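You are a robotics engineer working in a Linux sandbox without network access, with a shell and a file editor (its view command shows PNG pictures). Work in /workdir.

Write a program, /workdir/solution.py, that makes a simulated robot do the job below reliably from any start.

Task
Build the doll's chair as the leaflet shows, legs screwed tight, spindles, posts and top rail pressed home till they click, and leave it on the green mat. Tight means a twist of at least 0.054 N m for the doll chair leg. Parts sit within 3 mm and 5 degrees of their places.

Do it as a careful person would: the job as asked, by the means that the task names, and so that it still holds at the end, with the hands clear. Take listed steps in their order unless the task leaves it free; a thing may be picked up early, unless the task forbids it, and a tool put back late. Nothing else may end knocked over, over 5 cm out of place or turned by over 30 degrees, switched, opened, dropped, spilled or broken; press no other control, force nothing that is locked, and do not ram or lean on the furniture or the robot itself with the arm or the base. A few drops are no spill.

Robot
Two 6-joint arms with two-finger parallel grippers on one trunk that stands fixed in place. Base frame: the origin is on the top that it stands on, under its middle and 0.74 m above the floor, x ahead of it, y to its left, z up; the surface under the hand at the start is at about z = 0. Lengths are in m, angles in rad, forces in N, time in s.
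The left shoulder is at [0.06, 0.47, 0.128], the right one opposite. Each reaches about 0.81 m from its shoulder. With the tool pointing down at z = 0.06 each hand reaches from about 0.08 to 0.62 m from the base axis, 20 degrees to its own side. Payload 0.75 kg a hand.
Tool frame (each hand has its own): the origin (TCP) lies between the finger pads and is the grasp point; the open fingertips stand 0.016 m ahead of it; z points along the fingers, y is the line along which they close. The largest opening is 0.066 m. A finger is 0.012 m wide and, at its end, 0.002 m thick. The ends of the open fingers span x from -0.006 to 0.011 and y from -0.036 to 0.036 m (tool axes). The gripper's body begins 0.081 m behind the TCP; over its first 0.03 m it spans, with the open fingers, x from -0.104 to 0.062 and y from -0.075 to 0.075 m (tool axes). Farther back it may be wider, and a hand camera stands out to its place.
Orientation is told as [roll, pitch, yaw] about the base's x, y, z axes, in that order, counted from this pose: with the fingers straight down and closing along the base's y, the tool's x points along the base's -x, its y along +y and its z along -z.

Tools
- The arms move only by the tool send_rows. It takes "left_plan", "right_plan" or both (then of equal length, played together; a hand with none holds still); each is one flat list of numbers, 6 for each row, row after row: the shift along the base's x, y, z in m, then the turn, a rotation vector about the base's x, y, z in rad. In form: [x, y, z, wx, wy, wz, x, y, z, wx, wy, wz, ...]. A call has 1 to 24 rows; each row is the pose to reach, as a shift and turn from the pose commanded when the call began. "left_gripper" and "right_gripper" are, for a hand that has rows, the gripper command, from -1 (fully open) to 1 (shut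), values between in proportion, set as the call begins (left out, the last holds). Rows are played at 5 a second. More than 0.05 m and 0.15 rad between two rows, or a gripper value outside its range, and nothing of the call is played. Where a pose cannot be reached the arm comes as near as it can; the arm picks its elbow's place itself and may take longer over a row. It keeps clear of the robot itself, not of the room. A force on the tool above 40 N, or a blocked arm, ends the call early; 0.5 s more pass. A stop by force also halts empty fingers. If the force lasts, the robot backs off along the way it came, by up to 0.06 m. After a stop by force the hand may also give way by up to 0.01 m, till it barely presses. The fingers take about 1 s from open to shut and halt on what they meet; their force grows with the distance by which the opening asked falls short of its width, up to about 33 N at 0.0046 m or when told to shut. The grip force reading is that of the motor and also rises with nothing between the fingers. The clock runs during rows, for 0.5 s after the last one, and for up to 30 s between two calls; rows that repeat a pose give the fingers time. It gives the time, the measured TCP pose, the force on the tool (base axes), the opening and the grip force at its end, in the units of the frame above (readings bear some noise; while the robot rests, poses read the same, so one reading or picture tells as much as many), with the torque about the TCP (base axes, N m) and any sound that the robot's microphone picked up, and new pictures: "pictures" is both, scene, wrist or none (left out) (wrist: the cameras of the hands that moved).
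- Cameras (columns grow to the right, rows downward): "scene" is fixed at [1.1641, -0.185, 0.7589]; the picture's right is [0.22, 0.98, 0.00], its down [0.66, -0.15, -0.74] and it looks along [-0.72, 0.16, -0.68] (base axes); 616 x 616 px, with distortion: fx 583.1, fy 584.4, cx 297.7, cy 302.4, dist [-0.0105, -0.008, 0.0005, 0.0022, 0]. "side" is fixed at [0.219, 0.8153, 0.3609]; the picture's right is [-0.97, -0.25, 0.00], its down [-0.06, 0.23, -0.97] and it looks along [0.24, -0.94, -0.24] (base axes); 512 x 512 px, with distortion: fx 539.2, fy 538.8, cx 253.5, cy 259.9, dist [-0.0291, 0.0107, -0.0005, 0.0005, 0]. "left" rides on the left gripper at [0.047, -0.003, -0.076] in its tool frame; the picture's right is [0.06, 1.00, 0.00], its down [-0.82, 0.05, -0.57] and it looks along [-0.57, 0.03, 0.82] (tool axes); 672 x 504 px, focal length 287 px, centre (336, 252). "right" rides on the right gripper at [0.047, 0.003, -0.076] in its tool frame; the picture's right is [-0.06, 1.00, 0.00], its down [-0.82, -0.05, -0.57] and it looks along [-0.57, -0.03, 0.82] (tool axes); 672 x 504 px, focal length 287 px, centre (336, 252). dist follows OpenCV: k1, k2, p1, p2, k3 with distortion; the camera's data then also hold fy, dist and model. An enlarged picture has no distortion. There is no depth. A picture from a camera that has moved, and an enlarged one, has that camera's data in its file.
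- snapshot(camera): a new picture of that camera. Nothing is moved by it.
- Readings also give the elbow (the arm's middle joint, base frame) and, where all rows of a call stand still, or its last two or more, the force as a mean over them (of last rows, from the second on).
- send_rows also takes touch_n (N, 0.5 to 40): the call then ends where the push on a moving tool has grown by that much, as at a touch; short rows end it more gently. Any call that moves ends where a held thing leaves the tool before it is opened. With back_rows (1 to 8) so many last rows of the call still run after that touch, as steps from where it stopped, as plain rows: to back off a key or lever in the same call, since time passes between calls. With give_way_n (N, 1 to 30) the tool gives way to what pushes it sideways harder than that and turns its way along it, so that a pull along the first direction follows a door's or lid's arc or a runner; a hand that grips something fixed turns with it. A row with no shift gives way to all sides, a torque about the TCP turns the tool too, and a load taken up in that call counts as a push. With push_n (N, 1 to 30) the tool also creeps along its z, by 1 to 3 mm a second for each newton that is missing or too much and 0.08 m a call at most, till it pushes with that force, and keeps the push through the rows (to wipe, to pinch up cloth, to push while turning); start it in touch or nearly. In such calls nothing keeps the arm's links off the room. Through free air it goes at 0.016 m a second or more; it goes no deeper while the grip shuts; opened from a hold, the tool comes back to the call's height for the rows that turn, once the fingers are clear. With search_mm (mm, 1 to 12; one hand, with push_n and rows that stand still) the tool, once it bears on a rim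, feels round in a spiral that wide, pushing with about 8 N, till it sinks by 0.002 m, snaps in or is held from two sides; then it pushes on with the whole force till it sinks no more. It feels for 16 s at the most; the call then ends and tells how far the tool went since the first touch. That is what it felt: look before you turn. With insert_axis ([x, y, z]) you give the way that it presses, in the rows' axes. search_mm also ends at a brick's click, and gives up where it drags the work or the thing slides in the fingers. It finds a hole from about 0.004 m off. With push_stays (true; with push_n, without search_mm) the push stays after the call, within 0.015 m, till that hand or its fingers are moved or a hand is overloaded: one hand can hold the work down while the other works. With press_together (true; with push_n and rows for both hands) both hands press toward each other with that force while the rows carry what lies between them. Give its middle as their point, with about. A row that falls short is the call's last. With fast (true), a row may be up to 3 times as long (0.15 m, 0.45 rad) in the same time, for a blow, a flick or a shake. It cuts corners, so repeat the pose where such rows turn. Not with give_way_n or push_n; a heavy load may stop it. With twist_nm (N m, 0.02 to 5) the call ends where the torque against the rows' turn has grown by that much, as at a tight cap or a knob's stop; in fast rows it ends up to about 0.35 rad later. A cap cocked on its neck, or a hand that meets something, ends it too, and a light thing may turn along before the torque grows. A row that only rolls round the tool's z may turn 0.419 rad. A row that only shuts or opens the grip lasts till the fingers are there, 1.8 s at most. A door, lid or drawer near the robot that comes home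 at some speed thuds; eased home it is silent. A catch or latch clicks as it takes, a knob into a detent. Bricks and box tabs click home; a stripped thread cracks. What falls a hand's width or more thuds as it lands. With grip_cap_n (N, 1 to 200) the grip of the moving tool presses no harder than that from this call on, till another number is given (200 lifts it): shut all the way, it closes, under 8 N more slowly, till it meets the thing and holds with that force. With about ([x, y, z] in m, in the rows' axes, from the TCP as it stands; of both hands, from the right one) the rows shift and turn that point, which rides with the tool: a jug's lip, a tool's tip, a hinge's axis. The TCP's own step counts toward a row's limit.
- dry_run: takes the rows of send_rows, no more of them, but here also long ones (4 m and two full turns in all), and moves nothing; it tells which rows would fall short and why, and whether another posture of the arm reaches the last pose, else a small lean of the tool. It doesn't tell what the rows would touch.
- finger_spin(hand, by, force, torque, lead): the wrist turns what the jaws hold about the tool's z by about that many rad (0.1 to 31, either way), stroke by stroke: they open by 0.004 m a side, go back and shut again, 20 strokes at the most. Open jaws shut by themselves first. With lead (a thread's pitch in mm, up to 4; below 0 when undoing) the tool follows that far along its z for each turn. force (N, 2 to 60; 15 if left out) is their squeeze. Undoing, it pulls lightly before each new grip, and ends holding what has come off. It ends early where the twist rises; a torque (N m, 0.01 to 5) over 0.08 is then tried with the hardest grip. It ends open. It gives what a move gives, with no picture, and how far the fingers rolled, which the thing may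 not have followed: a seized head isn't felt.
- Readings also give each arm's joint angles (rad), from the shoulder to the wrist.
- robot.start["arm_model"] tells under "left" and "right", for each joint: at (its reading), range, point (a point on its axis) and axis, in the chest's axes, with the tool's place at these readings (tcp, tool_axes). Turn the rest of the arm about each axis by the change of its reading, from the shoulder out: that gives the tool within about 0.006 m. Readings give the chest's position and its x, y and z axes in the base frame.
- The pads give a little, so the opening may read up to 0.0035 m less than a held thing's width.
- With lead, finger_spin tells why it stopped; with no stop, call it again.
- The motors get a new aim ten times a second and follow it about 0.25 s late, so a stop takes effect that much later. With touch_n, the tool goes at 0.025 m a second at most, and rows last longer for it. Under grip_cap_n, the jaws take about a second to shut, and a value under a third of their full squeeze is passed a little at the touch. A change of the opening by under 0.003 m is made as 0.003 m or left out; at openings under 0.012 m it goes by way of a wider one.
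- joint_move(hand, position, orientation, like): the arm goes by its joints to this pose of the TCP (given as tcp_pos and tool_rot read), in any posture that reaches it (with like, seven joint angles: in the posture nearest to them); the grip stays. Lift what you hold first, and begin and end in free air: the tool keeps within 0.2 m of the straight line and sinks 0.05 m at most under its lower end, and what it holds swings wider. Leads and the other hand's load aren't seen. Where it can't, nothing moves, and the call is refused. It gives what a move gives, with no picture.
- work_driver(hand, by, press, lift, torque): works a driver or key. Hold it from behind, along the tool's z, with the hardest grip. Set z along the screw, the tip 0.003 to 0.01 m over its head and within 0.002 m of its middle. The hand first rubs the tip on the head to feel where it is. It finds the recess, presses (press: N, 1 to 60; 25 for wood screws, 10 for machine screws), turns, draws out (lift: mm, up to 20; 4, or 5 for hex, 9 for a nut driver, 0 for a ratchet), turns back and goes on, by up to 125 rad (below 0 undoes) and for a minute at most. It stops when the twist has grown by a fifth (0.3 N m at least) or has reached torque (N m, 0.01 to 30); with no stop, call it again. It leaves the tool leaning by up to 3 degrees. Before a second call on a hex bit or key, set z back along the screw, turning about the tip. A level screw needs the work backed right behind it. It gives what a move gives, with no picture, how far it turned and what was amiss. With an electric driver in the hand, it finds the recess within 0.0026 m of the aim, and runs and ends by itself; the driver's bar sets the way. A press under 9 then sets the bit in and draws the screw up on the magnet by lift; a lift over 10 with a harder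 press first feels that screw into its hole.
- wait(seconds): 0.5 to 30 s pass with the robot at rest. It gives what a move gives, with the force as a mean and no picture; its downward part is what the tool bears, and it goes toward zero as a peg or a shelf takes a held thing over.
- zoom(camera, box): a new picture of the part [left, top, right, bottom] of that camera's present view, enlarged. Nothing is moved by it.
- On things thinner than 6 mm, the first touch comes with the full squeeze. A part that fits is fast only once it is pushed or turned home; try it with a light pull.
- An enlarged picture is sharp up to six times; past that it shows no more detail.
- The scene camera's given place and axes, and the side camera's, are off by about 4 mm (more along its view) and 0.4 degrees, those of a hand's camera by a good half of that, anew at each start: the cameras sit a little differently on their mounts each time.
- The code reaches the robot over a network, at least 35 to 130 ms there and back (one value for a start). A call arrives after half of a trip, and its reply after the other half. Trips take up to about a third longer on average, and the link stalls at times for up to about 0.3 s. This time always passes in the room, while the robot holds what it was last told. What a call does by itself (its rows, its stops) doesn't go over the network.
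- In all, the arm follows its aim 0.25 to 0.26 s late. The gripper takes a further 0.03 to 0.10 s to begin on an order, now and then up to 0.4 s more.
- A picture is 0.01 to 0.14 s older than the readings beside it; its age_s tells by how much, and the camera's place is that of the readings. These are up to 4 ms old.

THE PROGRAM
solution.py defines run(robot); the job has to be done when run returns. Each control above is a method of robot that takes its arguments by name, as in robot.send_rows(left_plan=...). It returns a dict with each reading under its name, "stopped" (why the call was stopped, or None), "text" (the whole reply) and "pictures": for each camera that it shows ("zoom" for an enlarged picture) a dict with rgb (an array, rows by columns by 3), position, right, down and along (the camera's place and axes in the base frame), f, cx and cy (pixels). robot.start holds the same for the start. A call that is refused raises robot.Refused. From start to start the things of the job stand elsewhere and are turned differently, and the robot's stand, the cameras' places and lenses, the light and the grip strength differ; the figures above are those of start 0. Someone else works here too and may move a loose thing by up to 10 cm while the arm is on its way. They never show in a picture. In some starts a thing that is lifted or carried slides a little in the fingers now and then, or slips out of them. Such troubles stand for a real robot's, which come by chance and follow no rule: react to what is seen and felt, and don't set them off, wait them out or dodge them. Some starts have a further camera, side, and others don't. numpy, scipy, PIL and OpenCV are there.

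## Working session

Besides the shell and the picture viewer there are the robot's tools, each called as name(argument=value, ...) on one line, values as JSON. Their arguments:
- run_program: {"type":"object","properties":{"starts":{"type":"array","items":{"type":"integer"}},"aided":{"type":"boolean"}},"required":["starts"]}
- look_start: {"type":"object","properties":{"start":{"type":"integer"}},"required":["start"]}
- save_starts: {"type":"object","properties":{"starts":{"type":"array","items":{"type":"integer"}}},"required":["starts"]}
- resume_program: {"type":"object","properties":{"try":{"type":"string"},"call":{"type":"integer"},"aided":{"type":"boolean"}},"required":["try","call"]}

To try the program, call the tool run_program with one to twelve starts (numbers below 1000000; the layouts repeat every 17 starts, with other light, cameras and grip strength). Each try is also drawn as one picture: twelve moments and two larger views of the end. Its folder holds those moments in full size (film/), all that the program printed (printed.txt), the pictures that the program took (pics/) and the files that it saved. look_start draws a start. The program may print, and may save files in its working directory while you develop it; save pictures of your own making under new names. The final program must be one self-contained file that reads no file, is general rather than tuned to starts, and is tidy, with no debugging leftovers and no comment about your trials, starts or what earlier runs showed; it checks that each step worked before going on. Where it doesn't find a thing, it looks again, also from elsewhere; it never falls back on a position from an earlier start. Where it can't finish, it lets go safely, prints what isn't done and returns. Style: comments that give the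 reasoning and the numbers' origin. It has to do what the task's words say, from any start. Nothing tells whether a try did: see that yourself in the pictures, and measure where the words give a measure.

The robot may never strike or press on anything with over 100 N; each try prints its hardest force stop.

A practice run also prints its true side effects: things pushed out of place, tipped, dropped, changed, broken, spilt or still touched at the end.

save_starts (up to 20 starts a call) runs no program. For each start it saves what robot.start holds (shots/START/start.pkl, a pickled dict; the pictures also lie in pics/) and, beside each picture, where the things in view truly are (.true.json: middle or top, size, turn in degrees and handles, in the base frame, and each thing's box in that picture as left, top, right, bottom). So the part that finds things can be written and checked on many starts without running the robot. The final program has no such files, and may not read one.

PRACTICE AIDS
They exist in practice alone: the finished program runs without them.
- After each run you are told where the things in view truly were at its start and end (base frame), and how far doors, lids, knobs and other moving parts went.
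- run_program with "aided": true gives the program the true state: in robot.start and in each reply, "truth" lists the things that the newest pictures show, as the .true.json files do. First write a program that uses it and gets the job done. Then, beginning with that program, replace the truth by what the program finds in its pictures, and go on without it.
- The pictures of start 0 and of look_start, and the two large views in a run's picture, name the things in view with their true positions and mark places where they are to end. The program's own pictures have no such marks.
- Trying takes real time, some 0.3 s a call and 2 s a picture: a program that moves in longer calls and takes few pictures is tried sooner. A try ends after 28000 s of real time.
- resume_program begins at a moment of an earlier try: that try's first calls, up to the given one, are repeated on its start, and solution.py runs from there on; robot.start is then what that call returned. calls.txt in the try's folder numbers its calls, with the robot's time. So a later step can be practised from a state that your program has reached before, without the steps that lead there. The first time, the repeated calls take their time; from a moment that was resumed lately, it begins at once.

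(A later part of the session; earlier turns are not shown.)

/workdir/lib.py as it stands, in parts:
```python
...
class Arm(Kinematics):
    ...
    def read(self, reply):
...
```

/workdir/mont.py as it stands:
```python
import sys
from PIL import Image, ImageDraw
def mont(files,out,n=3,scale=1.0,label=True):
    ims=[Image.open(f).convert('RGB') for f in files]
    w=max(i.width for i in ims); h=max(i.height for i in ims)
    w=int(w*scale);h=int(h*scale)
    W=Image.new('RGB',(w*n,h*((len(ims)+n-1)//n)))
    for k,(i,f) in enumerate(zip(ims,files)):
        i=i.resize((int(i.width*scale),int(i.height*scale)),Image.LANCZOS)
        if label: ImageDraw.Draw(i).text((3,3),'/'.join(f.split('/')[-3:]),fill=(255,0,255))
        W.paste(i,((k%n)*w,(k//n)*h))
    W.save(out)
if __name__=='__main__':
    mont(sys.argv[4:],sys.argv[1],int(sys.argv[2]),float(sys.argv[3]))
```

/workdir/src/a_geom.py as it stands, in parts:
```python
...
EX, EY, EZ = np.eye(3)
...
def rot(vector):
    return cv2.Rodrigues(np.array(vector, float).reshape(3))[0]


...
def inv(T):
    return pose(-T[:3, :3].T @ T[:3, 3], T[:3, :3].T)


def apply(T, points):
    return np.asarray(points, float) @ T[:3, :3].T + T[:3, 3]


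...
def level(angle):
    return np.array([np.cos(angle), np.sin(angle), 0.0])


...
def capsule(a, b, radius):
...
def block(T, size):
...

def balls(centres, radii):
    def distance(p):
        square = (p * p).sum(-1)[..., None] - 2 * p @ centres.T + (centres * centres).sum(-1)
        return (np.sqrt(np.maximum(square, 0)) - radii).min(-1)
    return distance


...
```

```bash
cd /workdir && cat src/e_survey.py src/f_cell.py devtools.py exp2.py build.py
```

```text
# ---------------------------------------------------------------- calibration

MAT_TOP = 0.005
SEAT_SIZE = np.array([0.164, 0.14, 0.022])
# Seat frame: origin in its middle, y to the back, z up when the chair stands.
INSERTS = np.array([[0.058, -0.05, -0.011], [-0.058, -0.05, -0.011], [0.052, 0.038, -0.011], [-0.052, 0.038, -0.011]])
INSERT_RADIUS = 0.0072


def upturned_seat(x, y, yaw):
    return pose([x, y, MAT_TOP + SEAT_SIZE[2] / 2], rot(EZ * yaw) @ rot(EX * np.pi))


def flat_place(T):
    return np.array([T[0, 3], T[1, 3], heading(T[:3, 0])])


def pair_up(expected, found, slip, tolerance):
    """Index pairs of expected and found points that agree after one common shift up to slip."""
    best = (0.0, np.zeros(0, int), np.zeros(0, int))
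    for shift in (found[None] - expected[:, None]).reshape(-1, 3):
        gaps = np.linalg.norm((expected + shift)[:, None] - found, axis=2)
        near = np.flatnonzero(gaps.min(1) < tolerance)
        score = len(near) - gaps.min(1)[near].mean() / tolerance / 2 - norm(shift) / slip / 2
        if norm(shift) < slip and score > best[0]:
            best = (score, near, gaps.argmin(1)[near])
    return best[1:]


class Survey:
    """Fits the errors of both arms and all cameras to sightings of the seat's brass inserts."""

    def __init__(self, owners):
        self.owners, self.sightings, self.places = owners, [], []

    def add(self, picture, points, pixels):
        """Points of the seat frame were seen at these pixels, with the seat at its latest place."""
        where = apply(upturned_seat(*self.places[-1]), points)
        # A pose reading errs by 0.15 mm and 0.5 mrad, for all points of a picture alike.
        noise = 0.15 ** 2 * np.eye(pixels.size)
        if picture.stance is not None:
            for step in np.diag([0.00015] * 3 + [0.0005] * 3):
                change = (picture.placed(stepped(picture.T, step)).project(where) - picture.project(where)).ravel()
                noise += np.outer(change, change)
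        whiten = np.linalg.inv(np.linalg.cholesky(noise))
        self.sightings.append((picture, points, pixels, whiten, len(self.places) - 1))

    def misses(self):
        seats = [upturned_seat(*place) for place in self.places]
        return [whiten @ (p.placed(p.owner.camera(p.stance)).project(apply(seats[k], points)) - pixels).ravel()
                for p, points, pixels, whiten, k in self.sightings]

    def solve(self, rounds):
        cuts = np.cumsum([len(owner.SPREAD) for owner in self.owners])

        def residuals(x):
            *errors, places = np.split(x, cuts)
            for owner, part in zip(self.owners, errors):
                owner.correct(part * owner.SPREAD)
            self.places = list(places.reshape(-1, 3) * 0.01)
            miss = np.concatenate(self.misses())
            return np.r_[miss / (1 + (miss / 3) ** 2) ** 0.25, x[:cuts[-1]]]

        x = np.concatenate([owner.errors / owner.SPREAD for owner in self.owners] + [np.ravel(self.places) / 0.01])
        residuals(least_squares(residuals, x, max_nfev=rounds, x_scale=100.0).x)


# ---------------------------------------------------------------- the work cell

class Cell:
    def __init__(self, robot):
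        self.robot = robot
        self.left, self.right = Arm(self, "left"), Arm(self, "right")
        self.scene = FixedCamera(robot.start, "scene")
        self.survey = Survey([self.left, self.right, self.scene])
        self.draw = np.random.default_rng(1)

    def call(self, name, **arguments):
        reply = getattr(self.robot, name)(**arguments)
        self.left.read(reply)
        self.right.read(reply)
        return reply

    def other(self, arm):
        return self.left if arm is self.right else self.right

    def look(self, owner, points=None, margin=0.01):
        """A new picture, enlarged on the points if there are any."""
        if points is None:
            return Picture(self.call("snapshot", camera=owner.name)["pictures"][owner.name], owner)
        view, points = owner.lens.placed(owner.camera()), np.reshape(points, (-1, 3))
        pixels = view.project(points)
        low, high = pixels.min(0), pixels.max(0)
        share = np.max((high - low + 2 * margin / view.pixel(points.mean(0))) / view.size)
        span = view.size * np.clip(share, 1 / 6, 0.95)  # sharp up to six times
        corner = np.clip((low + high - span) / 2, 0, view.size - span)
        box = [int(round(v)) for v in (*corner, *(corner + span))]
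        return Picture(self.call("zoom", camera=owner.name, box=box)["pictures"]["zoom"], owner)

    def travel(self, arm, q, margin=0.03, **options):
        obstacles = self.obstacles() + [self.other(arm).as_obstacle()]
        reply = arm.follow(arm.spaced(arm.route(arm.q, q, obstacles, margin)), **options)
        if reply["stopped"]:
            raise Trouble(f"the {arm.name} arm was stopped on its way: {reply['stopped']}")

    def park(self, arm):
        self.travel(arm, PARKED)

    def viewpoints(self, arm, points, ranges, steep, count, margin=0.04):
        """Random free postures whose camera sees all the points, from a range of distances and
        looking down at least that steeply."""
        middle, obstacles, found = points.mean(0), self.obstacles() + [self.other(arm).as_obstacle()], []
        hand = hand_balls(arm.opening)[12:]
        fingers = balls(hand[:, :3], hand[:, 3] + 0.003)
        for _ in range(60 * count):
            axes = tool_axes(heading(middle - arm.shoulder) + self.draw.uniform(-1.2, 1.2),
                             1.3 * self.draw.uniform() ** 1.5, self.draw.uniform(-3, 3))
            sight = axes @ unit([self.draw.uniform(-0.5, -0.15), self.draw.uniform(-0.2, 0.2), 1])
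            T = pose(middle - sight * self.draw.uniform(*ranges) - axes @ arm.mount[:3, 3], axes)
            q = (arm.solutions(T) or [None])[0]
            if -sight[2] < steep or not arm.allowed(q) or q[4] < 0.35 or abs(q[3]) > 1.6:
                continue
            view = arm.lens.placed(T @ arm.mount)
            lines = arm.mount[:3, 3] + unit(apply(inv(T), points) - arm.mount[:3, 3]) * np.linspace(0.04, 0.12, 12)[:, None, None]
            if (view.inside(view.project(points), 20).all() and fingers(lines).min() > 0
                    and arm.clearance(q, obstacles) > margin):
                found.append(q)
                if len(found) == count:
                    break
        return found

    def calibrate(self, arm, count=10):
        """Look at the inserts from postures that differ as much as they can."""
        choice = self.viewpoints(arm, apply(self.seat, INSERTS), (0.2, 0.36), 0.5, 80, 0.045)
        chosen = [min(choice, key=lambda q: abs(q[5]) + abs(q[3]))]
        while len(chosen) < count:
            chosen.append(max(choice, key=lambda q: min(norm((q - c) * [3, 3, 2, 1.5, 1.5, 0.5]) for c in chosen)))
        seen = 0
        for q in sorted(chosen, key=lambda q: q[5]):
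            self.travel(arm, q, 0.04)
            inserts = apply(self.seat, INSERTS)
            picture = self.look(arm, inserts, 0.025 if seen else 0.05)
            found = find_discs(picture, pose(inserts.mean(0)), 0.14, INSERT_RADIUS)
            mine, theirs = pair_up(inserts, found, 0.045, 0.015)
            if len(mine) >= 3:
                seen += 1
                self.survey.add(picture, INSERTS[mine], picture.project(found[theirs]))
                if seen in (1, 3):
                    self.survey.solve(6)
                    self.seat = upturned_seat(*self.survey.places[-1])
        self.survey.solve(20)
        self.seat = upturned_seat(*self.survey.places[-1])
        return seen


PARKED = np.array([0, -0.3, 1.7, 0, 1.2, 0])
import pickle, time, numpy as np
from lib import *
class Rec:
    """robot wrapper that logs every call"""
    def __init__(s,robot):
        s.r=robot; s.start=robot.start; s.Refused=robot.Refused
        s.f=open('log.pkl','wb'); pickle.dump(('start',{},robot.start,0),s.f); s.n=0; s.truth=robot.start.get('truth')
    def __getattr__(s,name):
        def f(**k):
            t=time.time(); s.n+=1
            r=getattr(s.r,name)(**k)
            if r.get('truth'): s.truth=r['truth']
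            pickle.dump((name,k,r,time.time()-t),s.f); s.f.flush()
            return r
        return f
    def note(s,name,data): pickle.dump((name,data,{},0),s.f); s.f.flush()
def readlog(d):
    import glob
    f=open(glob.glob(f'/workdir/runs/{d}/log.pkl')[0],'rb'); L=[]
    while True:
        try: L.append(pickle.load(f))
        except EOFError: return L
def truth_pose(t):
    R=rot(EZ*np.radians(t['yaw']))
    if t.get('tilt',0)>90: R=R@rot(EX*np.pi)
    return pose(t.get('centre',t.get('top')),R)
LEAF={1:([0.15,-0.25],135),6:([0.19,-0.29],140)}
def leaflet_obst(c,yaw):
    T=pose([c[0],c[1],0],rot(EZ*np.radians(yaw)))  # front is -y
    a=np.arctan2(0.265,0.134)
    return [block(T@pose([0,-0.0965+0.067,0.1325],rot(EX*a)),[0.42,0.297,0.006]),block(T@pose([0,0,0.06]),[0.42,0.07,0.12])]
def truth_obst(truth):
    O=[lambda p:p[...,2]-0.005, capsule([0,0,0],[0,0,1.1],0.045)]
    for t in truth:
        if t['name']=='leaflet': O+=leaflet_obst(t['centre'],t['yaw'])
        elif 'centre' in t: O.append(block(truth_pose(t),t['size']))
    return O
def save_state(cell,name):
    r=cell.robot; cell.robot=None
    pickle.dump(cell,open(name+'.pkl','wb')); cell.robot=r
    print('state',name,'after call',r.n)
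def load_state(path,robot):
    cell=pickle.load(open('/workdir/runs/'+path+'.pkl','rb')); cell.robot=robot
    cell.left.read(robot.start); cell.right.read(robot.start); return cell
def mm(v): return np.round(np.asarray(v)*1e3,1).tolist()
def named(T,n): return [t for t in T if n in t['name']]
def show(r,a,tag=''):
    print(tag,'tcp',mm(a.tool[:3,3]),'F',a.force.tolist(),'w',a.opening,a.squeeze,'|',r['stopped'],'|',[l for l in r['text'].split('\n') if not l.startswith(('left','right','chest','t:'))])
def keep(p,name): cv2.imwrite(name+'.png',p.rgb[...,::-1].astype(np.uint8))
def line(a,A,B,step=0.005,**o):
    P=a.straight(A,B,a.q,step)
    if P is None: raise Trouble('unreachable')
    return a.follow(P,**o)
def aim_at(cell,a,target,dist,towards,dip,alpha=0.2,rolls=(0,np.pi),margin=0.02):
    """posture whose camera looks at target along heading towards, dip below level"""
    d=level(towards)*np.cos(dip)-EZ*np.sin(dip); O=cell.obstacles()+[cell.other(a).as_obstacle()]
    for roll in rolls:
        ax=tool_axes(towards,np.pi/2-dip,roll); ax=ax@rot(EY*alpha)
        T=pose(target-d*dist-ax@a.mount[:3,3],ax)
        for q in a.solutions(T)[:1]:
            if a.allowed(q) and q[4]>0.25 and a.clearance(q,O)>margin: return q
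def stash(p,name):
    keep(p,name); p=copy.copy(p); p.rgb=p.rgb.astype(np.uint8); p.owner=None; p.__dict__.pop('shade',0); pickle.dump(p,open(name+'.pic','wb'))
def unstash(path):
    p=pickle.load(open('/workdir/runs/'+path+'.pic','rb')); p.rgb=p.rgb.astype(np.float32); p.blockers=getattr(p,'blockers',np.zeros((0,4))); return p
def overlay(p,shape,T,col=(255,0,255),im=None):
    im=p.rgb[...,::-1].astype(np.uint8).copy() if im is None else im
    pts,_,_=outline(p,[(apply(T,c),t) for c,t in shape],p.blockers)
    for u in p.project(pts): cv2.circle(im,(int(round(u[0]*16)),int(round(u[1]*16))),16,col,-1,cv2.LINE_AA,4)
    return im
import sys; sys.path.insert(0,'/workdir')
from devtools import *
Cell.obstacles=lambda s: truth_obst(s.things)
def run(robot):
    robot=Rec(robot); cell=Cell(robot); T=robot.start['truth']; cell.things=T
    cell.seat=truth_pose(named(T,'seat')[0]); cell.survey.places.append(flat_place(cell.seat))
    L,R=cell.left,cell.right
    for a in (L,R): a.swing(a.inverse(shifted(a.tool,[0,0,0.02]),a.q))
    for a in (L,R): cell.park(a)
    ins=apply(cell.seat,INSERTS); p=cell.look(cell.scene,ins,0.03)
    f=find_discs(p,pose(ins.mean(0)),0.14,INSERT_RADIUS); i,j=pair_up(ins,f,0.03,0.01); print('scene',len(i))
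    cell.survey.add(p,INSERTS[i],p.project(f[j]))
    for a in (L,R):
        n=cell.calibrate(a); 
        if a is L: cell.park(a)
        print(a.name,n,(a.errors/a.SPREAD).round(1).tolist())
    print('rms',[round(float(np.sqrt(np.mean(m**2))),1) for m in cell.survey.misses()],'seat',mm(flat_place(cell.seat)-flat_place(truth_pose(named(T,'seat')[0]))))
    save_state(cell,'cal')
    rng=np.random.default_rng(0); out=[]
    for k,tilt in enumerate((0,0.6,1.0)):
        h=heading(cell.seat[:3,3]-R.shoulder)
        G=pose(R.shoulder*[1,1,0]+level(h)*(0.5+0.1*tilt)+[0,0,0.17],tool_axes(h,tilt))
        cell.travel(R,R.solutions(G)[0])
        for m in range(6):
            G=shifted(G,rng.normal(size=3)*(0.004 if m%2 else 0.001)); n=robot.n
            robot.note('goal',G); miss=R.settle(G,apply(inv(G),G[:3,3]-0.11*EZ))
            out.append((robot.n-n,round(miss*1e3,1)))
    print(out)
import sys,glob
files=sorted(glob.glob('/workdir/src/[a-y]_*.py'))
extra=sys.argv[1:]
txt=''.join(open(f).read() for f in files+extra)
open('/workdir/solution.py','w').write(txt)
open('/workdir/lib.py','w').write(''.join(open(f).read() for f in files))
```

```bash
cd /workdir && cat t4.py t2.py exp5.py exp6.py exp7.py exp8.py exp9.py; cat shots/0/pics/*scene*.true.json | head -c 3000
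```

```text
from devtools import *
from scipy.optimize import minimize
def seat_shape(w,f,b,rf,rb,c,c2):
    pts=[]
    for z,i in ((-11,c),(-11+c,0),(11-c2,0),(11,c2)):
        for k,(sx,y,r) in enumerate(((1,b-rb,rb),(-1,b-rb,rb),(-1,-f+rf,rf),(1,-f+rf,rf))):
            for a in np.linspace(0,np.pi/2,9)+k*np.pi/2: pts.append([sx*(w-r)+(r-i)*np.cos(a),y+(r-i)*np.sin(a),z])
    return [(np.array(pts)*1e-3,-1)]
def cost(shape,P,sig):
    tot=0
    for p,T in P:
        pts,n,t=outline(p,[(apply(T,c),tt) for c,tt in shape],p.blockers)
        o,s=edges_across(p,p.project(pts),n,t,8); tot+=((s>0.08)*np.exp(-0.5*(o/sig)**2)).max(1).mean()
    return -tot/len(P)
P=[]
for d in ('009_start3','009_start0'):
    c=pickle.load(open(f'runs/{d}/cal.pkl','rb'))
    for p,*_ in c.survey.sightings[1:]:
        p.T=p.owner.camera(p.stance); p.blockers=np.zeros((0,4)); P.append((p,c.seat))
x=np.array([82,72,68,20,45,2.5,2.5])
for sig in (2,1):
    r=minimize(lambda x:cost(seat_shape(*x),P[::2],sig),x,method='Nelder-Mead',options=dict(maxfev=300,initial_simplex=np.vstack([x,x+np.diag([.5,.5,.5,2,2,.5,.5])]))); x=r.x; print(x.round(2),r.fun)
def rail_shape(R,half,t,c,n=8):
    A=np.linspace(-half,half,n+1); out=[]
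    def ring(a): 
        m=np.array([R*np.sin(a),R*np.cos(a)-R,0]); u=np.linspace(0,2*np.pi,16,endpoint=False)+a
        return np.vstack([m+np.c_[(t-i)*np.sin(u),(t-i)*np.cos(u),u*0+z] for z,i in ((-15,0),(15-c,0),(15,c))])
    return [(np.vstack([ring(a),ring(b)])*1e-3,-1) for a,b in zip(A,A[1:])]
P=[unstash(f'017_start3/rail{i}') for i in range(3)]
T=pose([.579,-.38,.021],rot(EZ*np.radians(124)))@pose([0,0.011,0]); x=np.array([120,.64,8.5,1.5])
for k in range(3):
    T,q=fit_shape(rail_shape(*x),T,freedoms(T,[EX*.004,EY*.004,EZ*.0005],[EZ*.03]),P); print(mm(T[:3,3]),q)
    def f(y): return cost(rail_shape(*y[:4]),[(p,T@pose([0,y[4]*1e-3,0])) for p in P],(4,2,1.2)[k])
    y=np.r_[x,0]; r=minimize(f,y,method='Nelder-Mead',options=dict(maxfev=300,initial_simplex=np.vstack([y,y+np.diag([5,.02,.5,.5,.5])]))); x=r.x[:4]; T=T@pose([0,r.x[4]*1e-3,0]); print(r.x.round(3),r.fun)
cv2.imwrite('view/a.png',np.hstack([overlay(p,rail_shape(*x),T) for p in P[:2]]))
from devtools import *
from plot import *
import time
np.set_printoptions(precision=1,suppress=True,linewidth=220)
def rod(profile,tone,n=20):
    return (np.array([[r*np.cos(a),r*np.sin(a),z] for z,r in profile for a in np.linspace(0,2*np.pi,n,endpoint=False)])*1e-3,tone)
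S=dict(leg=[rod([(7,9.5),(27,10.6),(132,7.8)],-1)],post=[rod([(9,6),(45,7.5),(114,5.5)],-1),rod([(114,3),(120,3),(124,1)],1)],thin=[rod([(9,4.3),(45,5.5),(114,3.8)],-1),rod([(114,3),(120,3),(124,1)],1)])
pos=dict(leg=[.637,-.259,.008],post=[.175,.175,.007],thin=[.237,.241,.007])
rows=[]
for n in S:
    P=[unstash(f'017_start3/{n}{i}') for i in (0,1)]; T=pose(pos[n]); t=time.time()
    F,q=fit_shape(S[n],T,freedoms(T,[EX*.005,EY*.005],[EX*.01,EY*.01]),P); print(n,mm(F[:3,3]),mm(F[:3,2]),q.round(2).tolist(),time.time()-t)
    for p in P:
        z=np.arange(-0.004,0.136,0.0001); w=np.arange(-.014,.014,.0001); side=unit(np.cross(F[:3,2],p.eye-F[:3,3]))
        G=F[:3,3]+z[None,:,None]*F[:3,2]+w[:,None,None]*side
        im=sample(p.rgb,p.project(G)); rows.append(cv2.resize(im[30:-30,:,::-1].astype(np.uint8),None,fx=1,fy=0.7))
        g=np.diff(sample(p.shade,p.project(G)).sum(2),axis=0)
        print('  r',[(round(z[i]*1e3),round(float((np.argmax(g[140:,i])+140-np.argmin(g[:140,i]))*0.05),1)) for i in range(140,1350,70)])
for n in ('post','thin'):
    P=[unstash(f'017_start3/{n}{i}') for i in ('h0','tip','s')]; T=pose([.36,.08,.27-.107]); t=time.time()
    sh=S[n]+[rod([(0,3),(2,4),(9,4)] if n=='post' else [(0,2),(2,3.2),(9,3.2)],1)]
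    F,q=fit_shape(sh,T,freedoms(T,[EX*.004,EY*.004,EZ*.003],[EX*.04,EY*.04],about=np.array([.36,.08,.27])),P); print(n,mm(F[:3,3]),mm(F[:3,2]),q.round(2).tolist(),time.time()-t)
    for p in P[:2]:
        side=unit(np.cross(F[:3,2],p.eye-F[:3,3])); G=F[:3,3]+z[None,:,None]*F[:3,2]+w[:,None,None]*side
        im=sample(p.rgb,p.project(G)); rows.append(cv2.resize(im[30:-30,:,::-1].astype(np.uint8),None,fx=1,fy=0.7))
        g=np.linalg.norm(np.diff(sample(p.shade,p.project(G)),axis=0),axis=2)
        print('  r',[(round(z[i]*1e3),round(float((np.argmax(g[160:225,i])+160-55-np.argmax(g[55:120,i]))*0.05),1)) for i in (range(40,1350,70) if p is P[0] else range(40,200,10))])
im=np.vstack([rows[i] for i in (0,2,4,6,7,8,9)])
for k in range(0,136,2): cv2.line(im,(40+k*10,0),(40+k*10,im.shape[0] if k%10==0 else 10),(0,255,0),1)
cv2.imwrite('view/a.png',im)
import sys; sys.path.insert(0,'/workdir')
from devtools import *
Cell.obstacles=lambda s: truth_obst(s.things)
def run(robot):
    robot=Rec(robot); cell=load_state('012_start3/hover',robot); R=cell.right; L=cell.left
    H,tip,ins=cell.H,cell.tip,cell.ins
    def leg(tag):
        p=cell.look(cell.scene,[ins,ins+0.13*EZ],0.02); keep(p,tag)
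        t=min(named(robot.truth,'chair leg'),key=lambda t:norm(t['centre']-ins)); s=named(robot.truth,'seat')[0]; print(tag,t['centre'],t['yaw'],t.get('tilt'),t['foot_top_z'],'seat',s['centre'],s['yaw'])
    # left camera low, looking at the stud
    h=heading(ins-L.shoulder); ax=tool_axes(h,1.35,np.pi*0.5); V=pose(ins-level(h)*0.14+[0,0,0.08],ax)
    for z in (0,-0.004,-0.008,-0.012):
        r=line(R,R.tool,shifted(H,[0,0,z]),0.002,free=False); show(r,R,z); leg(f'a{int(-z*250)}')
    r=R.grip(0.04); show(r,R,'open'); leg('a4')
    P=R.tool@pose([0,0,-0.05]); line(R,R.tool,P); leg('a5')
    G=pose(ins+[0,0,0.112],tool_axes(heading(ins-R.shoulder)))
    line(R,P,shifted(G,[0,0,0.04])); line(R,shifted(G,[0,0,0.04]),G); R.settle(G); leg('a6')
    save_state(cell,'over')
    r=cell.call('finger_spin',hand='right',by=6.3,lead=1.5); show(r,R,'spin'); leg('a7')
import sys; sys.path.insert(0,'/workdir')
from devtools import *
Cell.obstacles=lambda s: truth_obst(s.things)
def run(robot):
    robot=Rec(robot); cell=load_state('013_start3/over',robot); R=cell.right; L=cell.left
    H,tip,ins=cell.H,cell.tip,cell.ins
    def leg(tag):
        p=cell.look(cell.scene,[ins,ins+0.13*EZ],0.02); keep(p,tag)
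        t=min(named(robot.truth,'chair leg'),key=lambda t:norm(t['centre']-ins)); s=named(robot.truth,'seat')[0]; print(tag,t['centre'],t['yaw'],t.get('tilt'),t['foot_top_z'],'seat',s['centre'],s['yaw'])
    G=pose(ins+[0.002,0.0005,0.112],tool_axes(heading(ins-R.shoulder))); R.settle(G); keep(cell.look(R),'b0')
    for i in range(4):
        r=cell.call('finger_spin',hand='right',by=[19,19,6,3][i],lead=1.0); show(r,R,r['t']); leg(f'a{i}'); print(R.q.round(2),r['right_wrist_torque'])
    print(r['text'])
    save_state(cell,'tight')
import sys; sys.path.insert(0,'/workdir')
from devtools import *
Cell.obstacles=lambda s: truth_obst(s.things)
GIVE=1/np.array([150,300,300,55,55,20.])
def run(robot):
    robot=Rec(robot); cell=load_state('013_start3/over',robot); R=cell.right; L=cell.left
    ins=cell.ins
    def leg(tag):
        p=cell.look(cell.scene,[ins,ins+0.13*EZ],0.1); keep(p,tag)
        t=min(named(robot.truth,'chair leg'),key=lambda t:norm(t['centre']-ins)); s=named(robot.truth,'seat')[0]; print(tag,t['centre'],t['yaw'],t['foot_top_z'],'seat',s['centre'],s['yaw'])
    G=pose(ins+[0.002,0.0005,0.112],tool_axes(heading(ins-R.shoulder))); R.settle(G)
    spot=np.r_[cell.seat[:2,3]+0.04*unit(cell.seat[:2,3]-ins[:2]),0.027]
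    ax=tool_axes(heading(spot-L.shoulder),0.8); tipl=np.array([-0.006,0,0.016]); P=pose(spot-ax@tipl,ax)
    cell.travel(L,L.solutions(shifted(P,[0,0,0.04]))[0],0.02,left_gripper=0.9)
    line(L,shifted(P,[0,0,0.04]),shifted(P,[0,0,0.003])); L.settle(shifted(P,[0,0,0.003]))
    q=L.inverse(P,L.q); L.follow([q],free=False); a0=L.aim
    for F in (0,5,10,15,20,25,30,20,10):
        r=L.command([a0+GIVE*(L.jacobian(q,spot).T@[0,0,-F,0,0,0])]*3); 
        print(F,mm(difference(L.tool,P)),r['left_mean force'],mm(L.aim-L.q))
    leg('a0')
    save_state(cell,'held')
    def roll(to,**o):
        n=int(abs(to-R.aim[5])/0.41)+1; d=(to-R.aim[5])/n; z=R.motors.forward(R.aim)[:3,2]
        r=cell.call('send_rows',right_plan=np.concatenate([np.r_[0,0,0,z*d*(i+1)] for i in range(n)]).tolist(),**o); R.aim=R.aim+np.eye(6)[5]*d*n
        return r
    for s in range(4):
        R.grip(0.03); roll(-2.8); R.grip(0,12,6); out=[]
        for to in np.linspace(-2.8,2.8,15 if s>1 else 3)[1:]:
            r=roll(to); tz=np.array(r['right_wrist_torque'])@R.tool[:3,2]; out.append((round(tz,2),round((R.aim[5]-R.q[5])*1e3)))
            if abs(tz)>0.2 or 'sound' in r: print(r.get('sound')); break
        print(s,out,mm(R.tool[:3,3])); leg(f'a{s+1}')
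        if abs(tz)>0.2: break
    save_state(cell,'tight')
import sys; sys.path.insert(0,'/workdir')
from devtools import *
Cell.obstacles=lambda s: truth_obst(s.things)
def run(robot):
    robot=Rec(robot); cell=load_state('015_start3/tight',robot); R=cell.right; L=cell.left
    ins=cell.ins
    def leg(tag):
        p=cell.look(cell.scene,[ins,ins+0.13*EZ],0.1); keep(p,tag)
        t=min(named(robot.truth,'chair leg'),key=lambda t:norm(t['centre']-ins)); s=named(robot.truth,'seat')[0]; print(tag,t['centre'],t['yaw'],t['foot_top_z'],'seat',s['centre'],s['yaw'])
    def roll(to,**o):
        n=int(abs(to-R.aim[5])/0.41)+1; d=(to-R.aim[5])/n; z=R.motors.forward(R.aim)[:3,2]
        r=cell.call('send_rows',right_plan=np.concatenate([np.r_[0,0,0,z*d*(i+1)] for i in range(n)]).tolist(),**o); R.aim=R.aim+np.eye(6)[5]*d*n
        return r
    R.grip(0.03); roll(-2.8); R.grip(0,30,6); out=[]; to=-2.8; hi=0
    while to<2.8 and hi<25:
        to+=0.03 if hi else 0.12
        r=roll(to); tz=float(np.array(r['right_wrist_torque'])@R.tool[:3,2]); out.append((round(to,2),round(tz,2),round((R.aim[5]-R.q[5])*1e3),round(R.opening*1e3,1)))
        if abs(tz)>0.08 or hi: hi+=1
        x=[l for l in r['text'].split('\n') if not l.startswith(('left','right','chest','t:'))]
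        if x: out.append(x)
    print(out[-34:]); leg('a0')
import sys; sys.path.insert(0,'/workdir')
from devtools import *
Cell.obstacles=lambda s: truth_obst(s.things)
def run(robot):
    robot=Rec(robot); cell=load_state('009_start3/cal',robot); R=cell.right; L=cell.left; R.bias*=0; L.bias*=0
    off=cell.seat[:3,3]-named(cell.things,'seat')[0]['centre']; T=cell.things
    def views(a,tag,c,pts,dist,dips,hs,margin=0.012):
        n=0
        for dip,dh in zip(dips,hs):
            for dd in (0,0.04,0.08):
                q=aim_at(cell,a,c,dist+dd,heading(c-a.shoulder)+dh,dip)
                if q is not None: break
            if q is None: print('no',tag,dip,dh); continue
            cell.travel(a,q,0.02); stash(cell.look(a,pts,margin),f'{tag}{n}'); n+=1
    rail=truth_pose(named(T,'rail')[0]); c=rail[:3,3]
    views(R,'rail',c,apply(rail,[[.08,0,0],[-.08,0,0]]),0.22,(1.4,0.9,0.8),(0,0.5,-0.5))
    leg=min(named(T,'chair leg'),key=lambda t:norm(np.array(t['centre'])-R.shoulder)); c=np.array(leg['centre'])
    views(R,'leg',c,[c+.066*EZ,c-.066*EZ],0.2,(0.7,0.7),(0.5,-0.6))
    cell.park(R)
    for name in ('post','thin'):
        t=min(named(T,name),key=lambda t:norm(np.array(t['centre'])-L.shoulder)); c=np.array(t['centre'])+off
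        views(L,name,c,[c+.066*EZ,c-.066*EZ],0.2,(0.6,0.7),(1.0,-0.9))
    # lift each and show it to the right camera
    for name in ('post','thin'):
        t=min(named(T,name),key=lambda t:norm(np.array(t['centre'])-L.shoulder)); c=np.array(t['centre'])+off
        G=pose(c+[0,0,0.045],tool_axes(heading(c-L.shoulder),0.3)); U=shifted(G,[0,0,0.15])
        cell.travel(L,L.solutions(shifted(G,[0,0,0.06]))[0],0.02,left_gripper=-0.1); line(L,L.tool,G); L.settle(G); r=L.grip(0,20,6); show(r,L,name)
        line(L,G,U,0.01); S=pose([0.42,0.0,0.26],tool_axes(-0.9,0.6)@rot(EY*0)); S=pose([0.36,0.08,0.27],G[:3,:3])
        cell.travel(L,L.solutions(S)[0],0.02); c2=L.tool[:3,3]-0.05*EZ
        views(R,name+'h',c2,[c2+.066*EZ,c2-.066*EZ],0.2,(0.1,),(0.3,)); stash(cell.look(R,[c2-0.052*EZ],0.012),name+'tip')
        stash(cell.look(cell.scene,[c2+.066*EZ,c2-.066*EZ],0.012),name+'s'); cell.park(R)
        cell.travel(L,L.solutions(U)[0],0.02); line(L,U,shifted(G,[0,0,0.015]),0.01); L.settle(shifted(G,[0,0,0.015])); line(L,L.tool,G,0.002); L.grip(0.036); line(L,G,shifted(G,[0,0,0.06]))
{"time_s": 0.0, "things": [{"name": "green mat", "top": [0.434, -0.086, 0.005], "size": [0.22, 0.2], "yaw": 139.0}, {"name": "doll chair seat", "centre": [0.434, -0.086, 0.016], "size": [0.164, 0.14, 0.022], "yaw": 139.0, "tilt": 180, "foot_top_z": [0.005, 0.027], "box": [208, 290, 310, 372]}, {"name": "doll chair leg", "centre": [0.743, -0.251, 0.074], "size": [0.022, 0.022, 0.132], "yaw": 139.0, "tilt": 180, "foot_top_z": [0.008, 0.14], "box": [163, 451, 191, 514]}, {"name": "doll chair leg", "centre": [0.675, -0.192, 0.074], "size": [0.022, 0.022, 0.132], "yaw": 139.0, "tilt": 180, "foot_top_z": [0.008, 0.14], "box": [206, 400, 227, 462]}, {"name": "doll chair leg", "centre": [0.694, -0.308, 0.074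], "size": [0.022, 0.022, 0.132], "yaw": 139.0, "tilt": 180, "foot_top_z": [0.008, 0.14], "box": [116, 427, 148, 490]}, {"name": "doll chair leg", "centre": [0.626, -0.249, 0.074], "size": [0.022, 0.022, 0.132], "yaw": 139.0, "tilt": 180, "foot_top_z": [0.008, 0.14], "box": [160, 379, 186, 441]}, {"name": "corner post", "centre": [0.261, 0.074, 0.069], "size": [0.015, 0.015, 0.124], "yaw": 145.0, "tilt": 0, "foot_top_z": [0.007, 0.131], "box": [321, 211, 329, 261]}, {"name": "thin spindle", "centre": [0.325, 0.139, 0.069], "size": [0.011, 0.011, 0.124], "yaw": 145.0, "tilt": 0, "foot_top_z": [0.007, 0.131], "box": [362, 225, 371, 276]}, {"name": "thin spindle", "centre": [0.284, 0.167, 0.069], "size": [0.011, 0.011, 0.124], "yaw": 145.0, "tilt": 0, "foot_top_z": [0.007, 0.131], "box": [370, 211, 379, 261]}, {"name": "thin spindle", "centre": [0.212, 0.108, 0.069], "size": [0.011, 0.011, 0.124], "yaw": 145.0, "tilt": 0, "foot_top_z": [0.007, 0.131], "box": [332, 195, 339, 244]}, {"name": "thin spindle", "centre": [0.243, 0.196, 0.069], "size": [0.011, 0.011, 0.124], "yaw": 145.0, "tilt": 0, "foot_top_z": [0.007, 0.131], "box": [377, 198, 386, 246]}, {"name": "thin spindle", "centre": [0.202, 0.225, 0.069], "size": [0.011, 0.011, 0.124], "yaw": 145.0, "tilt": 0, "foot_top_z": [0.007, 0.131], "box": [384, 185, 393, 234]}, {"name": "corner post", "centre": [0.163, 0.142, 0.069], "size": [0.015, 0.015, 0.124], "yaw": 145.0, "tilt": 0, "foot_top_z": [0.007, 0.131], "box": [341, 181, 350, 229]}, {"name": "top rail", "centre": [0.602, -0.345, 0.021], "size": [0.159, 0.04, 0.03], "yaw": 139.0, "tilt": 0, "foot_top_z": [0.006, 0.036], "box": [77, 392, 156, 483]}, {"name": "spindle tray", "centre": [0.223, 0.124, 0.008], "size": [0.25, 0.29, 0.016], "yaw": 145.0, "tilt": 0, "foot_top_z":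 [0.0, 0.016], "box": [256, 200, 425, 305]}, {"name": "leaflet", "centre": [0.189, -0.297, 0.133], "size": [0.42, 0.193, 0.265], "yaw": 144.0, "tilt": 0, "foot_top_z": [0.0, 0.265], "box": [0, 101, 231, 352]}]}
```

View /workdir/start0/pics/000_scene.png

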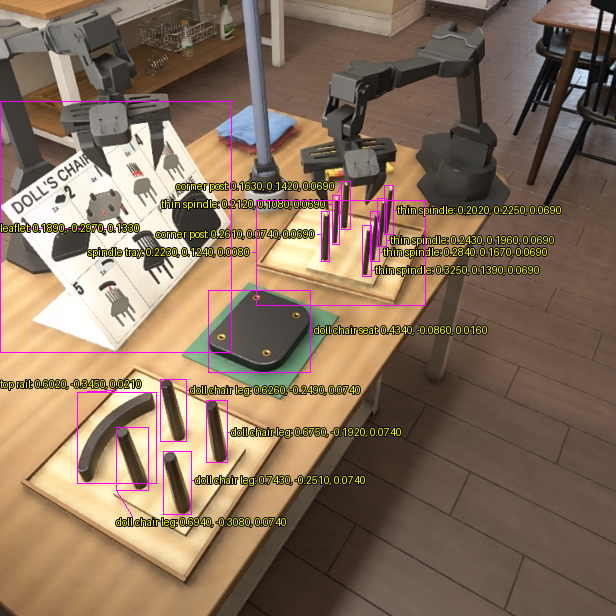

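```bash
cd /workdir && mkdir -p old && cp -r src old/src_ctx2 && mv an*.py an1.pkl t[1-4].py exp[1-9].py old/ && cd src && mv d_wfit.py e_fit.py && mv e_survey.py g_survey.py && mv f_cell.py i_cell.py && cat > f_parts.py <<'EOF'


# ---------------------------------------------------------------- the parts
# All sizes were measured in calibrated close-ups of the kit.

MAT_TOP = 0.005
SEAT_SIZE = np.array([0.1632, 0.139, 0.022])
# Seat frame: origin in its middle, y to the back, z up when the chair stands.
INSERTS = np.array([[0.058, -0.048, -0.011], [-0.058, -0.048, -0.011], [0.052, 0.04, -0.011], [-0.052, 0.04, -0.011]])
INSERT_RADIUS = 0.007
HOLES = np.array([[0.1186 * np.sin(a), 0.1186 * np.cos(a) - 0.063, 0.011] for a in np.linspace(-0.58, 0.58, 7)])
HOLE_RADIUS = 0.005
ARC_RADIUS, ARC_ANGLE = 0.1186, 0.637  # the rail's middle line: its radius and half its angle
FLIPPED = rot(EX * np.pi)


def ring(radius, z, count=20):
    return np.array([radius * level(a) + z * EZ for a in np.linspace(0, 2 * np.pi, count, endpoint=False)])


def lathed(profile, tone):
    """A convex solid from pairs of height and radius in mm."""
    return np.vstack([ring(radius, z) for z, radius in profile]) / 1000, tone


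class Part:
    """A thing with a pose: on the table, or riding with a parent (an arm or the seat)."""
    name, shape, beads = "", [], np.zeros((0, 4))

    def __init__(self, T):
        self.parent, self.local = None, T

    @property
    def T(self):
        return self.local if self.parent is None else self.parent.T @ self.local

    @T.setter
    def T(self, T):
        self.local = T if self.parent is None else inv(self.parent.T) @ T

    def attach(self, parent):
        T, self.parent = self.T, parent
        self.T = T

    def rides_with(self, other):
        return self is other or self.parent is other or isinstance(self.parent, Part) and self.parent.parent is other

    def balls(self, T=None):
        return np.c_[apply(self.T if T is None else T, self.beads[:, :3]), self.beads[:, 3]]

    def corners(self):
        return apply(self.T, np.vstack([corners for corners, _ in self.shape]))

    def obstacle(self):
        return balls(*np.split(self.balls(), [3], axis=1)[:1], self.beads[:, 3])


class Rod(Part):
    """Frame: origin at the tip that goes into the seat, z along it."""
    length = shank = girth = width = 0.0  # whole length, of the tip, greatest radius, width in the grip

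    @property
    def ends(self):
        return apply(self.T, [[0, 0, 0], [0, 0, self.length]])

    def obstacle(self):
        a, b = apply(self.T, [[0, 0, self.girth], [0, 0, self.length - self.girth / 2]])
        return capsule(a, b, self.girth)


class Leg(Rod):
    name, length, shank, girth, width = "leg", 0.132, 0.007, 0.0105, 0.0165
    shape = [lathed([(7, 9.7), (29, 10.5), (131.5, 8.3)], -1)]
    beads = beads((0, 0, 0.01), (0, 0, 0.124), 0.0105, 9)


TOP_TENON = lathed([(116, 3), (120.5, 3), (124, 1.2)], 1)


class Spindle(Rod):
    name, length, shank, girth, width = "spindle", 0.124, 0.008, 0.0054, 0.0083
    shape = [lathed([(8, 4.8), (48, 5.4), (116, 4.0)], -1), TOP_TENON, lathed([(0, 2.3), (1.5, 3.5), (8, 3.5)], 1)]
    beads = beads((0, 0, 0.005), (0, 0, 0.119), 0.0055, 15)


class Post(Rod):
    name, length, shank, girth, width = "post", 0.124, 0.008, 0.0074, 0.012
    shape = [lathed([(8, 6.6), (48, 7.4), (116, 6.0)], -1), TOP_TENON, lathed([(0, 3.3), (1.5, 4.5), (8, 4.5)], 1)]
    beads = beads((0, 0, 0.007), (0, 0, 0.117), 0.0075, 12)


def seat_rim(z, inset=0.0):
    """The seat's outline: corners rounded by 42 mm at the back and 20 mm at the front."""
    half, points = SEAT_SIZE[:2] / 2, []
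    for k, (signs, radius) in enumerate((((1, 1), 0.042), ((-1, 1), 0.042), ((-1, -1), 0.02), ((1, -1), 0.02))):
        middle = np.r_[(half - radius) * signs, z]
        points += [middle + (radius - inset) * level(a) for a in (k + np.linspace(0, 1, 9)) * np.pi / 2]
    return np.array(points)


class Seat(Part):
    name = "seat"
    shape = [(np.vstack([seat_rim(-0.011, 0.0015), seat_rim(-0.0095), seat_rim(0.0095), seat_rim(0.011, 0.0015)]), -1)]
    beads = np.vstack([beads((-x, y, 0), (x, y, 0), 0.012, 8)
                       for x, y in zip([0.068, 0.071, 0.071, 0.071, 0.071, 0.068, 0.05], np.linspace(-0.059, 0.059, 7))])

    def obstacle(self):
        return block(self.T, SEAT_SIZE)


def on_arc(angle):
    return ARC_RADIUS * np.array([np.sin(angle), np.cos(angle) - 1, 0])


class Rail(Part):
    """Frame: origin half way up at the top of its arc, which bulges toward y."""
    name, width, height = "rail", 0.0164, 0.03
    pillar = lathed([(-15, 8.2), (13, 8.2), (15, 6.2)], -1)[0]
    stations = np.linspace(-ARC_ANGLE, ARC_ANGLE, 9)
    shape = [(np.vstack(pair), -1) for pair in zip(*(lambda rows: (rows, rows[1:]))(
        list(pillar + np.array([on_arc(a) for a in stations])[:, None])))]
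    beads = np.array([np.r_[on_arc(a) + EZ * z, 0.009] for a in np.linspace(-ARC_ANGLE, ARC_ANGLE, 15) for z in (-0.007, 0.007)])
EOF
python3 - <<'EOF'
import re
p='/workdir/src/g_survey.py'; s=open(p).read()
a=s.index('MAT_TOP'); b=s.index('def upturned_seat')
s=s[:a]+s[b:]
s=s.replace('rot(EZ * yaw) @ rot(EX * np.pi)','rot(EZ * yaw) @ FLIPPED')
open(p,'w').write(s)
p='/workdir/src/f_parts.py'; s=open(p).read()
s=s.replace("        return balls(*np.split(self.balls(), [3], axis=1)[:1], self.beads[:, 3])","        return balls(self.balls())")
a=s.index("    pillar = lathed"); b=s.index("    beads = np.array([np.r_[on_arc")
s=s[:a]+"    shape = [rail_piece(a, a + ARC_ANGLE / 4) for a in np.arange(-4, 4) * ARC_ANGLE / 4]\n"+s[b:]
s=s.replace('''class Rail(Part):''','''def rail_piece(*angles):
    pillar, tone = lathed([(-15, 8.2), (13, 8.2), (15, 6.2)], -1)
    return np.vstack([pillar + on_arc(angle) for angle in angles]), tone


class Rail(Part):''')
open(p,'w').write(s)
p='/workdir/src/a_geom.py'; s=open(p).read()
s=s.replace('''def balls(centres, radii):
    def distance''','''def balls(rows):
    centres, radii = rows[:, :3], rows[:, 3]

    def distance''')
open(p,'w').write(s)
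EOF
cd .. && python3 build.py && python3 -c "
from lib import *
print(len(Rail.shape), Seat.beads.shape)"; cat runs/015_start3/printed.txt | cut -c1-260; cat runs/016_start3/printed.txt | cut -c1-1500; tail -3 runs/012_start3/calls.txt | cut -c1-300
```

```text
8 (56, 4)
0 [2.7, -2.1, 10.6, -18.6, -19.5, 0.9] [2.04, -1.73, 4.97] [1.2, 92.6, 45.2, -16.1, 53.3, 7.6]
5 [1.6, -1.3, 10.6, -15.6, -15.2, -0.2] [4.32, -5.14, 8.93] [1.3, 106.4, 48.8, -4.4, 62.9, -3.7]
10 [-1.2, 2.2, 10.7, -5.5, -6.9, -3.6] [2.16, -3.33, 12.66] [0.6, 128.0, 43.0, 15.5, 65.8, -25.9]
15 [-2.3, 4.6, 10.6, 2.7, -4.2, -1.1] [3.64, -5.59, 16.52] [1.3, 144.6, 42.9, -4.6, 73.0, -6.3]
20 [-4.6, 5.9, 10.5, 7.6, -0.8, -2.3] [7.06, -9.77, 21.92] [3.5, 161.0, 41.6, -7.7, 83.5, -3.0]
25 [-4.8, 6.5, 10.5, 8.5, 2.7, -0.3] [10.17, -13.98, 22.89] [3.1, 172.8, 47.7, -4.2, 94.7, -3.9]
30 [-5.6, 7.8, 10.6, 13.9, 10.5, -2.3] [13.9, -19.09, 26.58] [1.5, 186.5, 54.2, 19.8, 97.4, -28.0]
20 [-5.9, 7.7, 10.5, 16.3, 7.4, -0.5] [1.93, -2.45, 22.84] [3.6, 165.8, 39.8, -7.0, 68.7, -1.5]
10 [-5.3, 6.5, 10.7, 5.3, 4.8, 1.2] [-6.6, 8.15, 18.44] [2.8, 142.5, 25.1, 1.6, 53.6, -5.5]
a0 [0.427, -0.134, 0.089] 156.0 [0.023, 0.155] seat [0.438, -0.069, 0.016] -61.0
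state held after call 28
0 [(np.float64(-0.02), 8), (np.float64(0.0), 5)] [430.1, -134.9, 140.1]
a1 [0.428, -0.134, 0.09] -163.0 [0.024, 0.156] seat [0.438, -0.069, 0.016] -61.0
1 [(np.float64(-0.0), 6), (np.float64(-0.01), 5)] [427.9, -136.3, 139.6]
a2 [0.426, -0.136, 0.088] -121.0 [0.022, 0.154] seat [0.438, -0.072, 0.016] -62.0
2 [(np.float64(0.0), 2), (np.float64(-0.01), 5), (np.float64(-0.03), 7), (np.float64(-0.01), 9), (np.float64(-0.02), 7), (np.float64(0.0), 9), (np.float64(-0.03), 10), (np.float64(-0.03), 12), (np.float64(0.0), 10), (np.float64(-0.02), 14), (np.float64(-0.03),
a3 [0.427, -0.137, 0.087] -82.0 [0.021, 0.153] seat [0.438, -0.072, 0.016] -62.0
3 [(np.float64(-0.04), 5), (np.float64(0.01), 5), (np.float64(0.0), 1), (np.float64(0.04), 0), (np.float64(0.0), 7), (np.float64(-0.03), 6), (np.float64(0.01), 7), (np.float64(-0.01), 13), (np.float64(0.01), 10), (np.float64(-0.06), 14), (np.float64(-0.04), 14
a4 [0.427, -0.137, 0.086] -45.0 [0.021, 0.152] seat [0.439, -0.072, 0.016] -62.0
state tight after call 76
[(-0.76, -0.09, 16, 14.9), ['stops so far: 1, the hardest at 42 N'], (-0.73, -0.09, 18, 14.9), ['stops so far: 1, the hardest at 42 N'], (-0.7, -0.25, 24, 14.9), ['stops so far: 1, the hardest at 42 N'], (-0.67, -0.36, 39, 14.9), ['stops so far: 1, the hardest at 42 N'], (-0.64, -0.4, 40, 14.9), ['stops so far: 1, the hardest at 42 N'], (-0.61, -0.37, 43, 15.0), ['stops so far: 1, the hardest at 42 N'], (-0.58, -0.39, 44, 15.2), ['stops so far: 1, the hardest at 42 N'], (-0.55, -0.31, 44, 15.4), ['stops so far: 1, the hardest at 42 N'], (-0.52, -0.35, 41, 15.5), ['stops so far: 1, the hardest at 42 N'], (-0.49, -0.32, 41, 15.7), ['stops so far: 1, the hardest at 42 N'], (-0.46, -0.31, 32, 15.7), ['stops so far: 1, the hardest at 42 N'], (-0.43, -0.25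, 33, 15.7), ['stops so far: 1, the hardest at 42 N'], (-0.4, -0.28, 31, 15.8), ['stops so far: 1, the hardest at 42 N'], (-0.37, -0.24, 28, 15.8), ['stops so far: 1, the hardest at 42 N'], (-0.34, -0.24, 26, 15.8), ['stops so far: 1, the hardest at 42 N'], (-0.31, -0.21, 26, 15.8), ['stops so far: 1, the hardest at 42 N'], (-0.28, -0.18, 22, 15.8), ['stops so far: 1, the hardest at 42 N']]
a0 [0.422, -0.136, 0.087] -166.0 [0.021, 0.153] seat [0.436, -0.072, 0.016] -64.0
88 171.5 s send_rows
89 171.6 s zoom
90 171.8 s zoom
```

```bash
cd /workdir && ls runs/017_start3/*.png runs/010* | head -40; python3 mont.py view/a.png 2 1 runs/017_start3/posth0.png runs/017_start3/thins.png
```

```text
runs/017_start3/film.png
runs/017_start3/leg0.png
runs/017_start3/leg1.png
runs/017_start3/post0.png
runs/017_start3/post1.png
runs/017_start3/posth0.png
runs/017_start3/posts.png
runs/017_start3/posttip.png
runs/017_start3/rail0.png
runs/017_start3/rail1.png
runs/017_start3/rail2.png
runs/017_start3/thin0.png
runs/017_start3/thin1.png
runs/017_start3/thinh0.png
runs/017_start3/thins.png
runs/017_start3/thintip.png

runs/010_start3:
calls.txt
film
film.png
log.pkl
pics
printed.txt
solution.py
```

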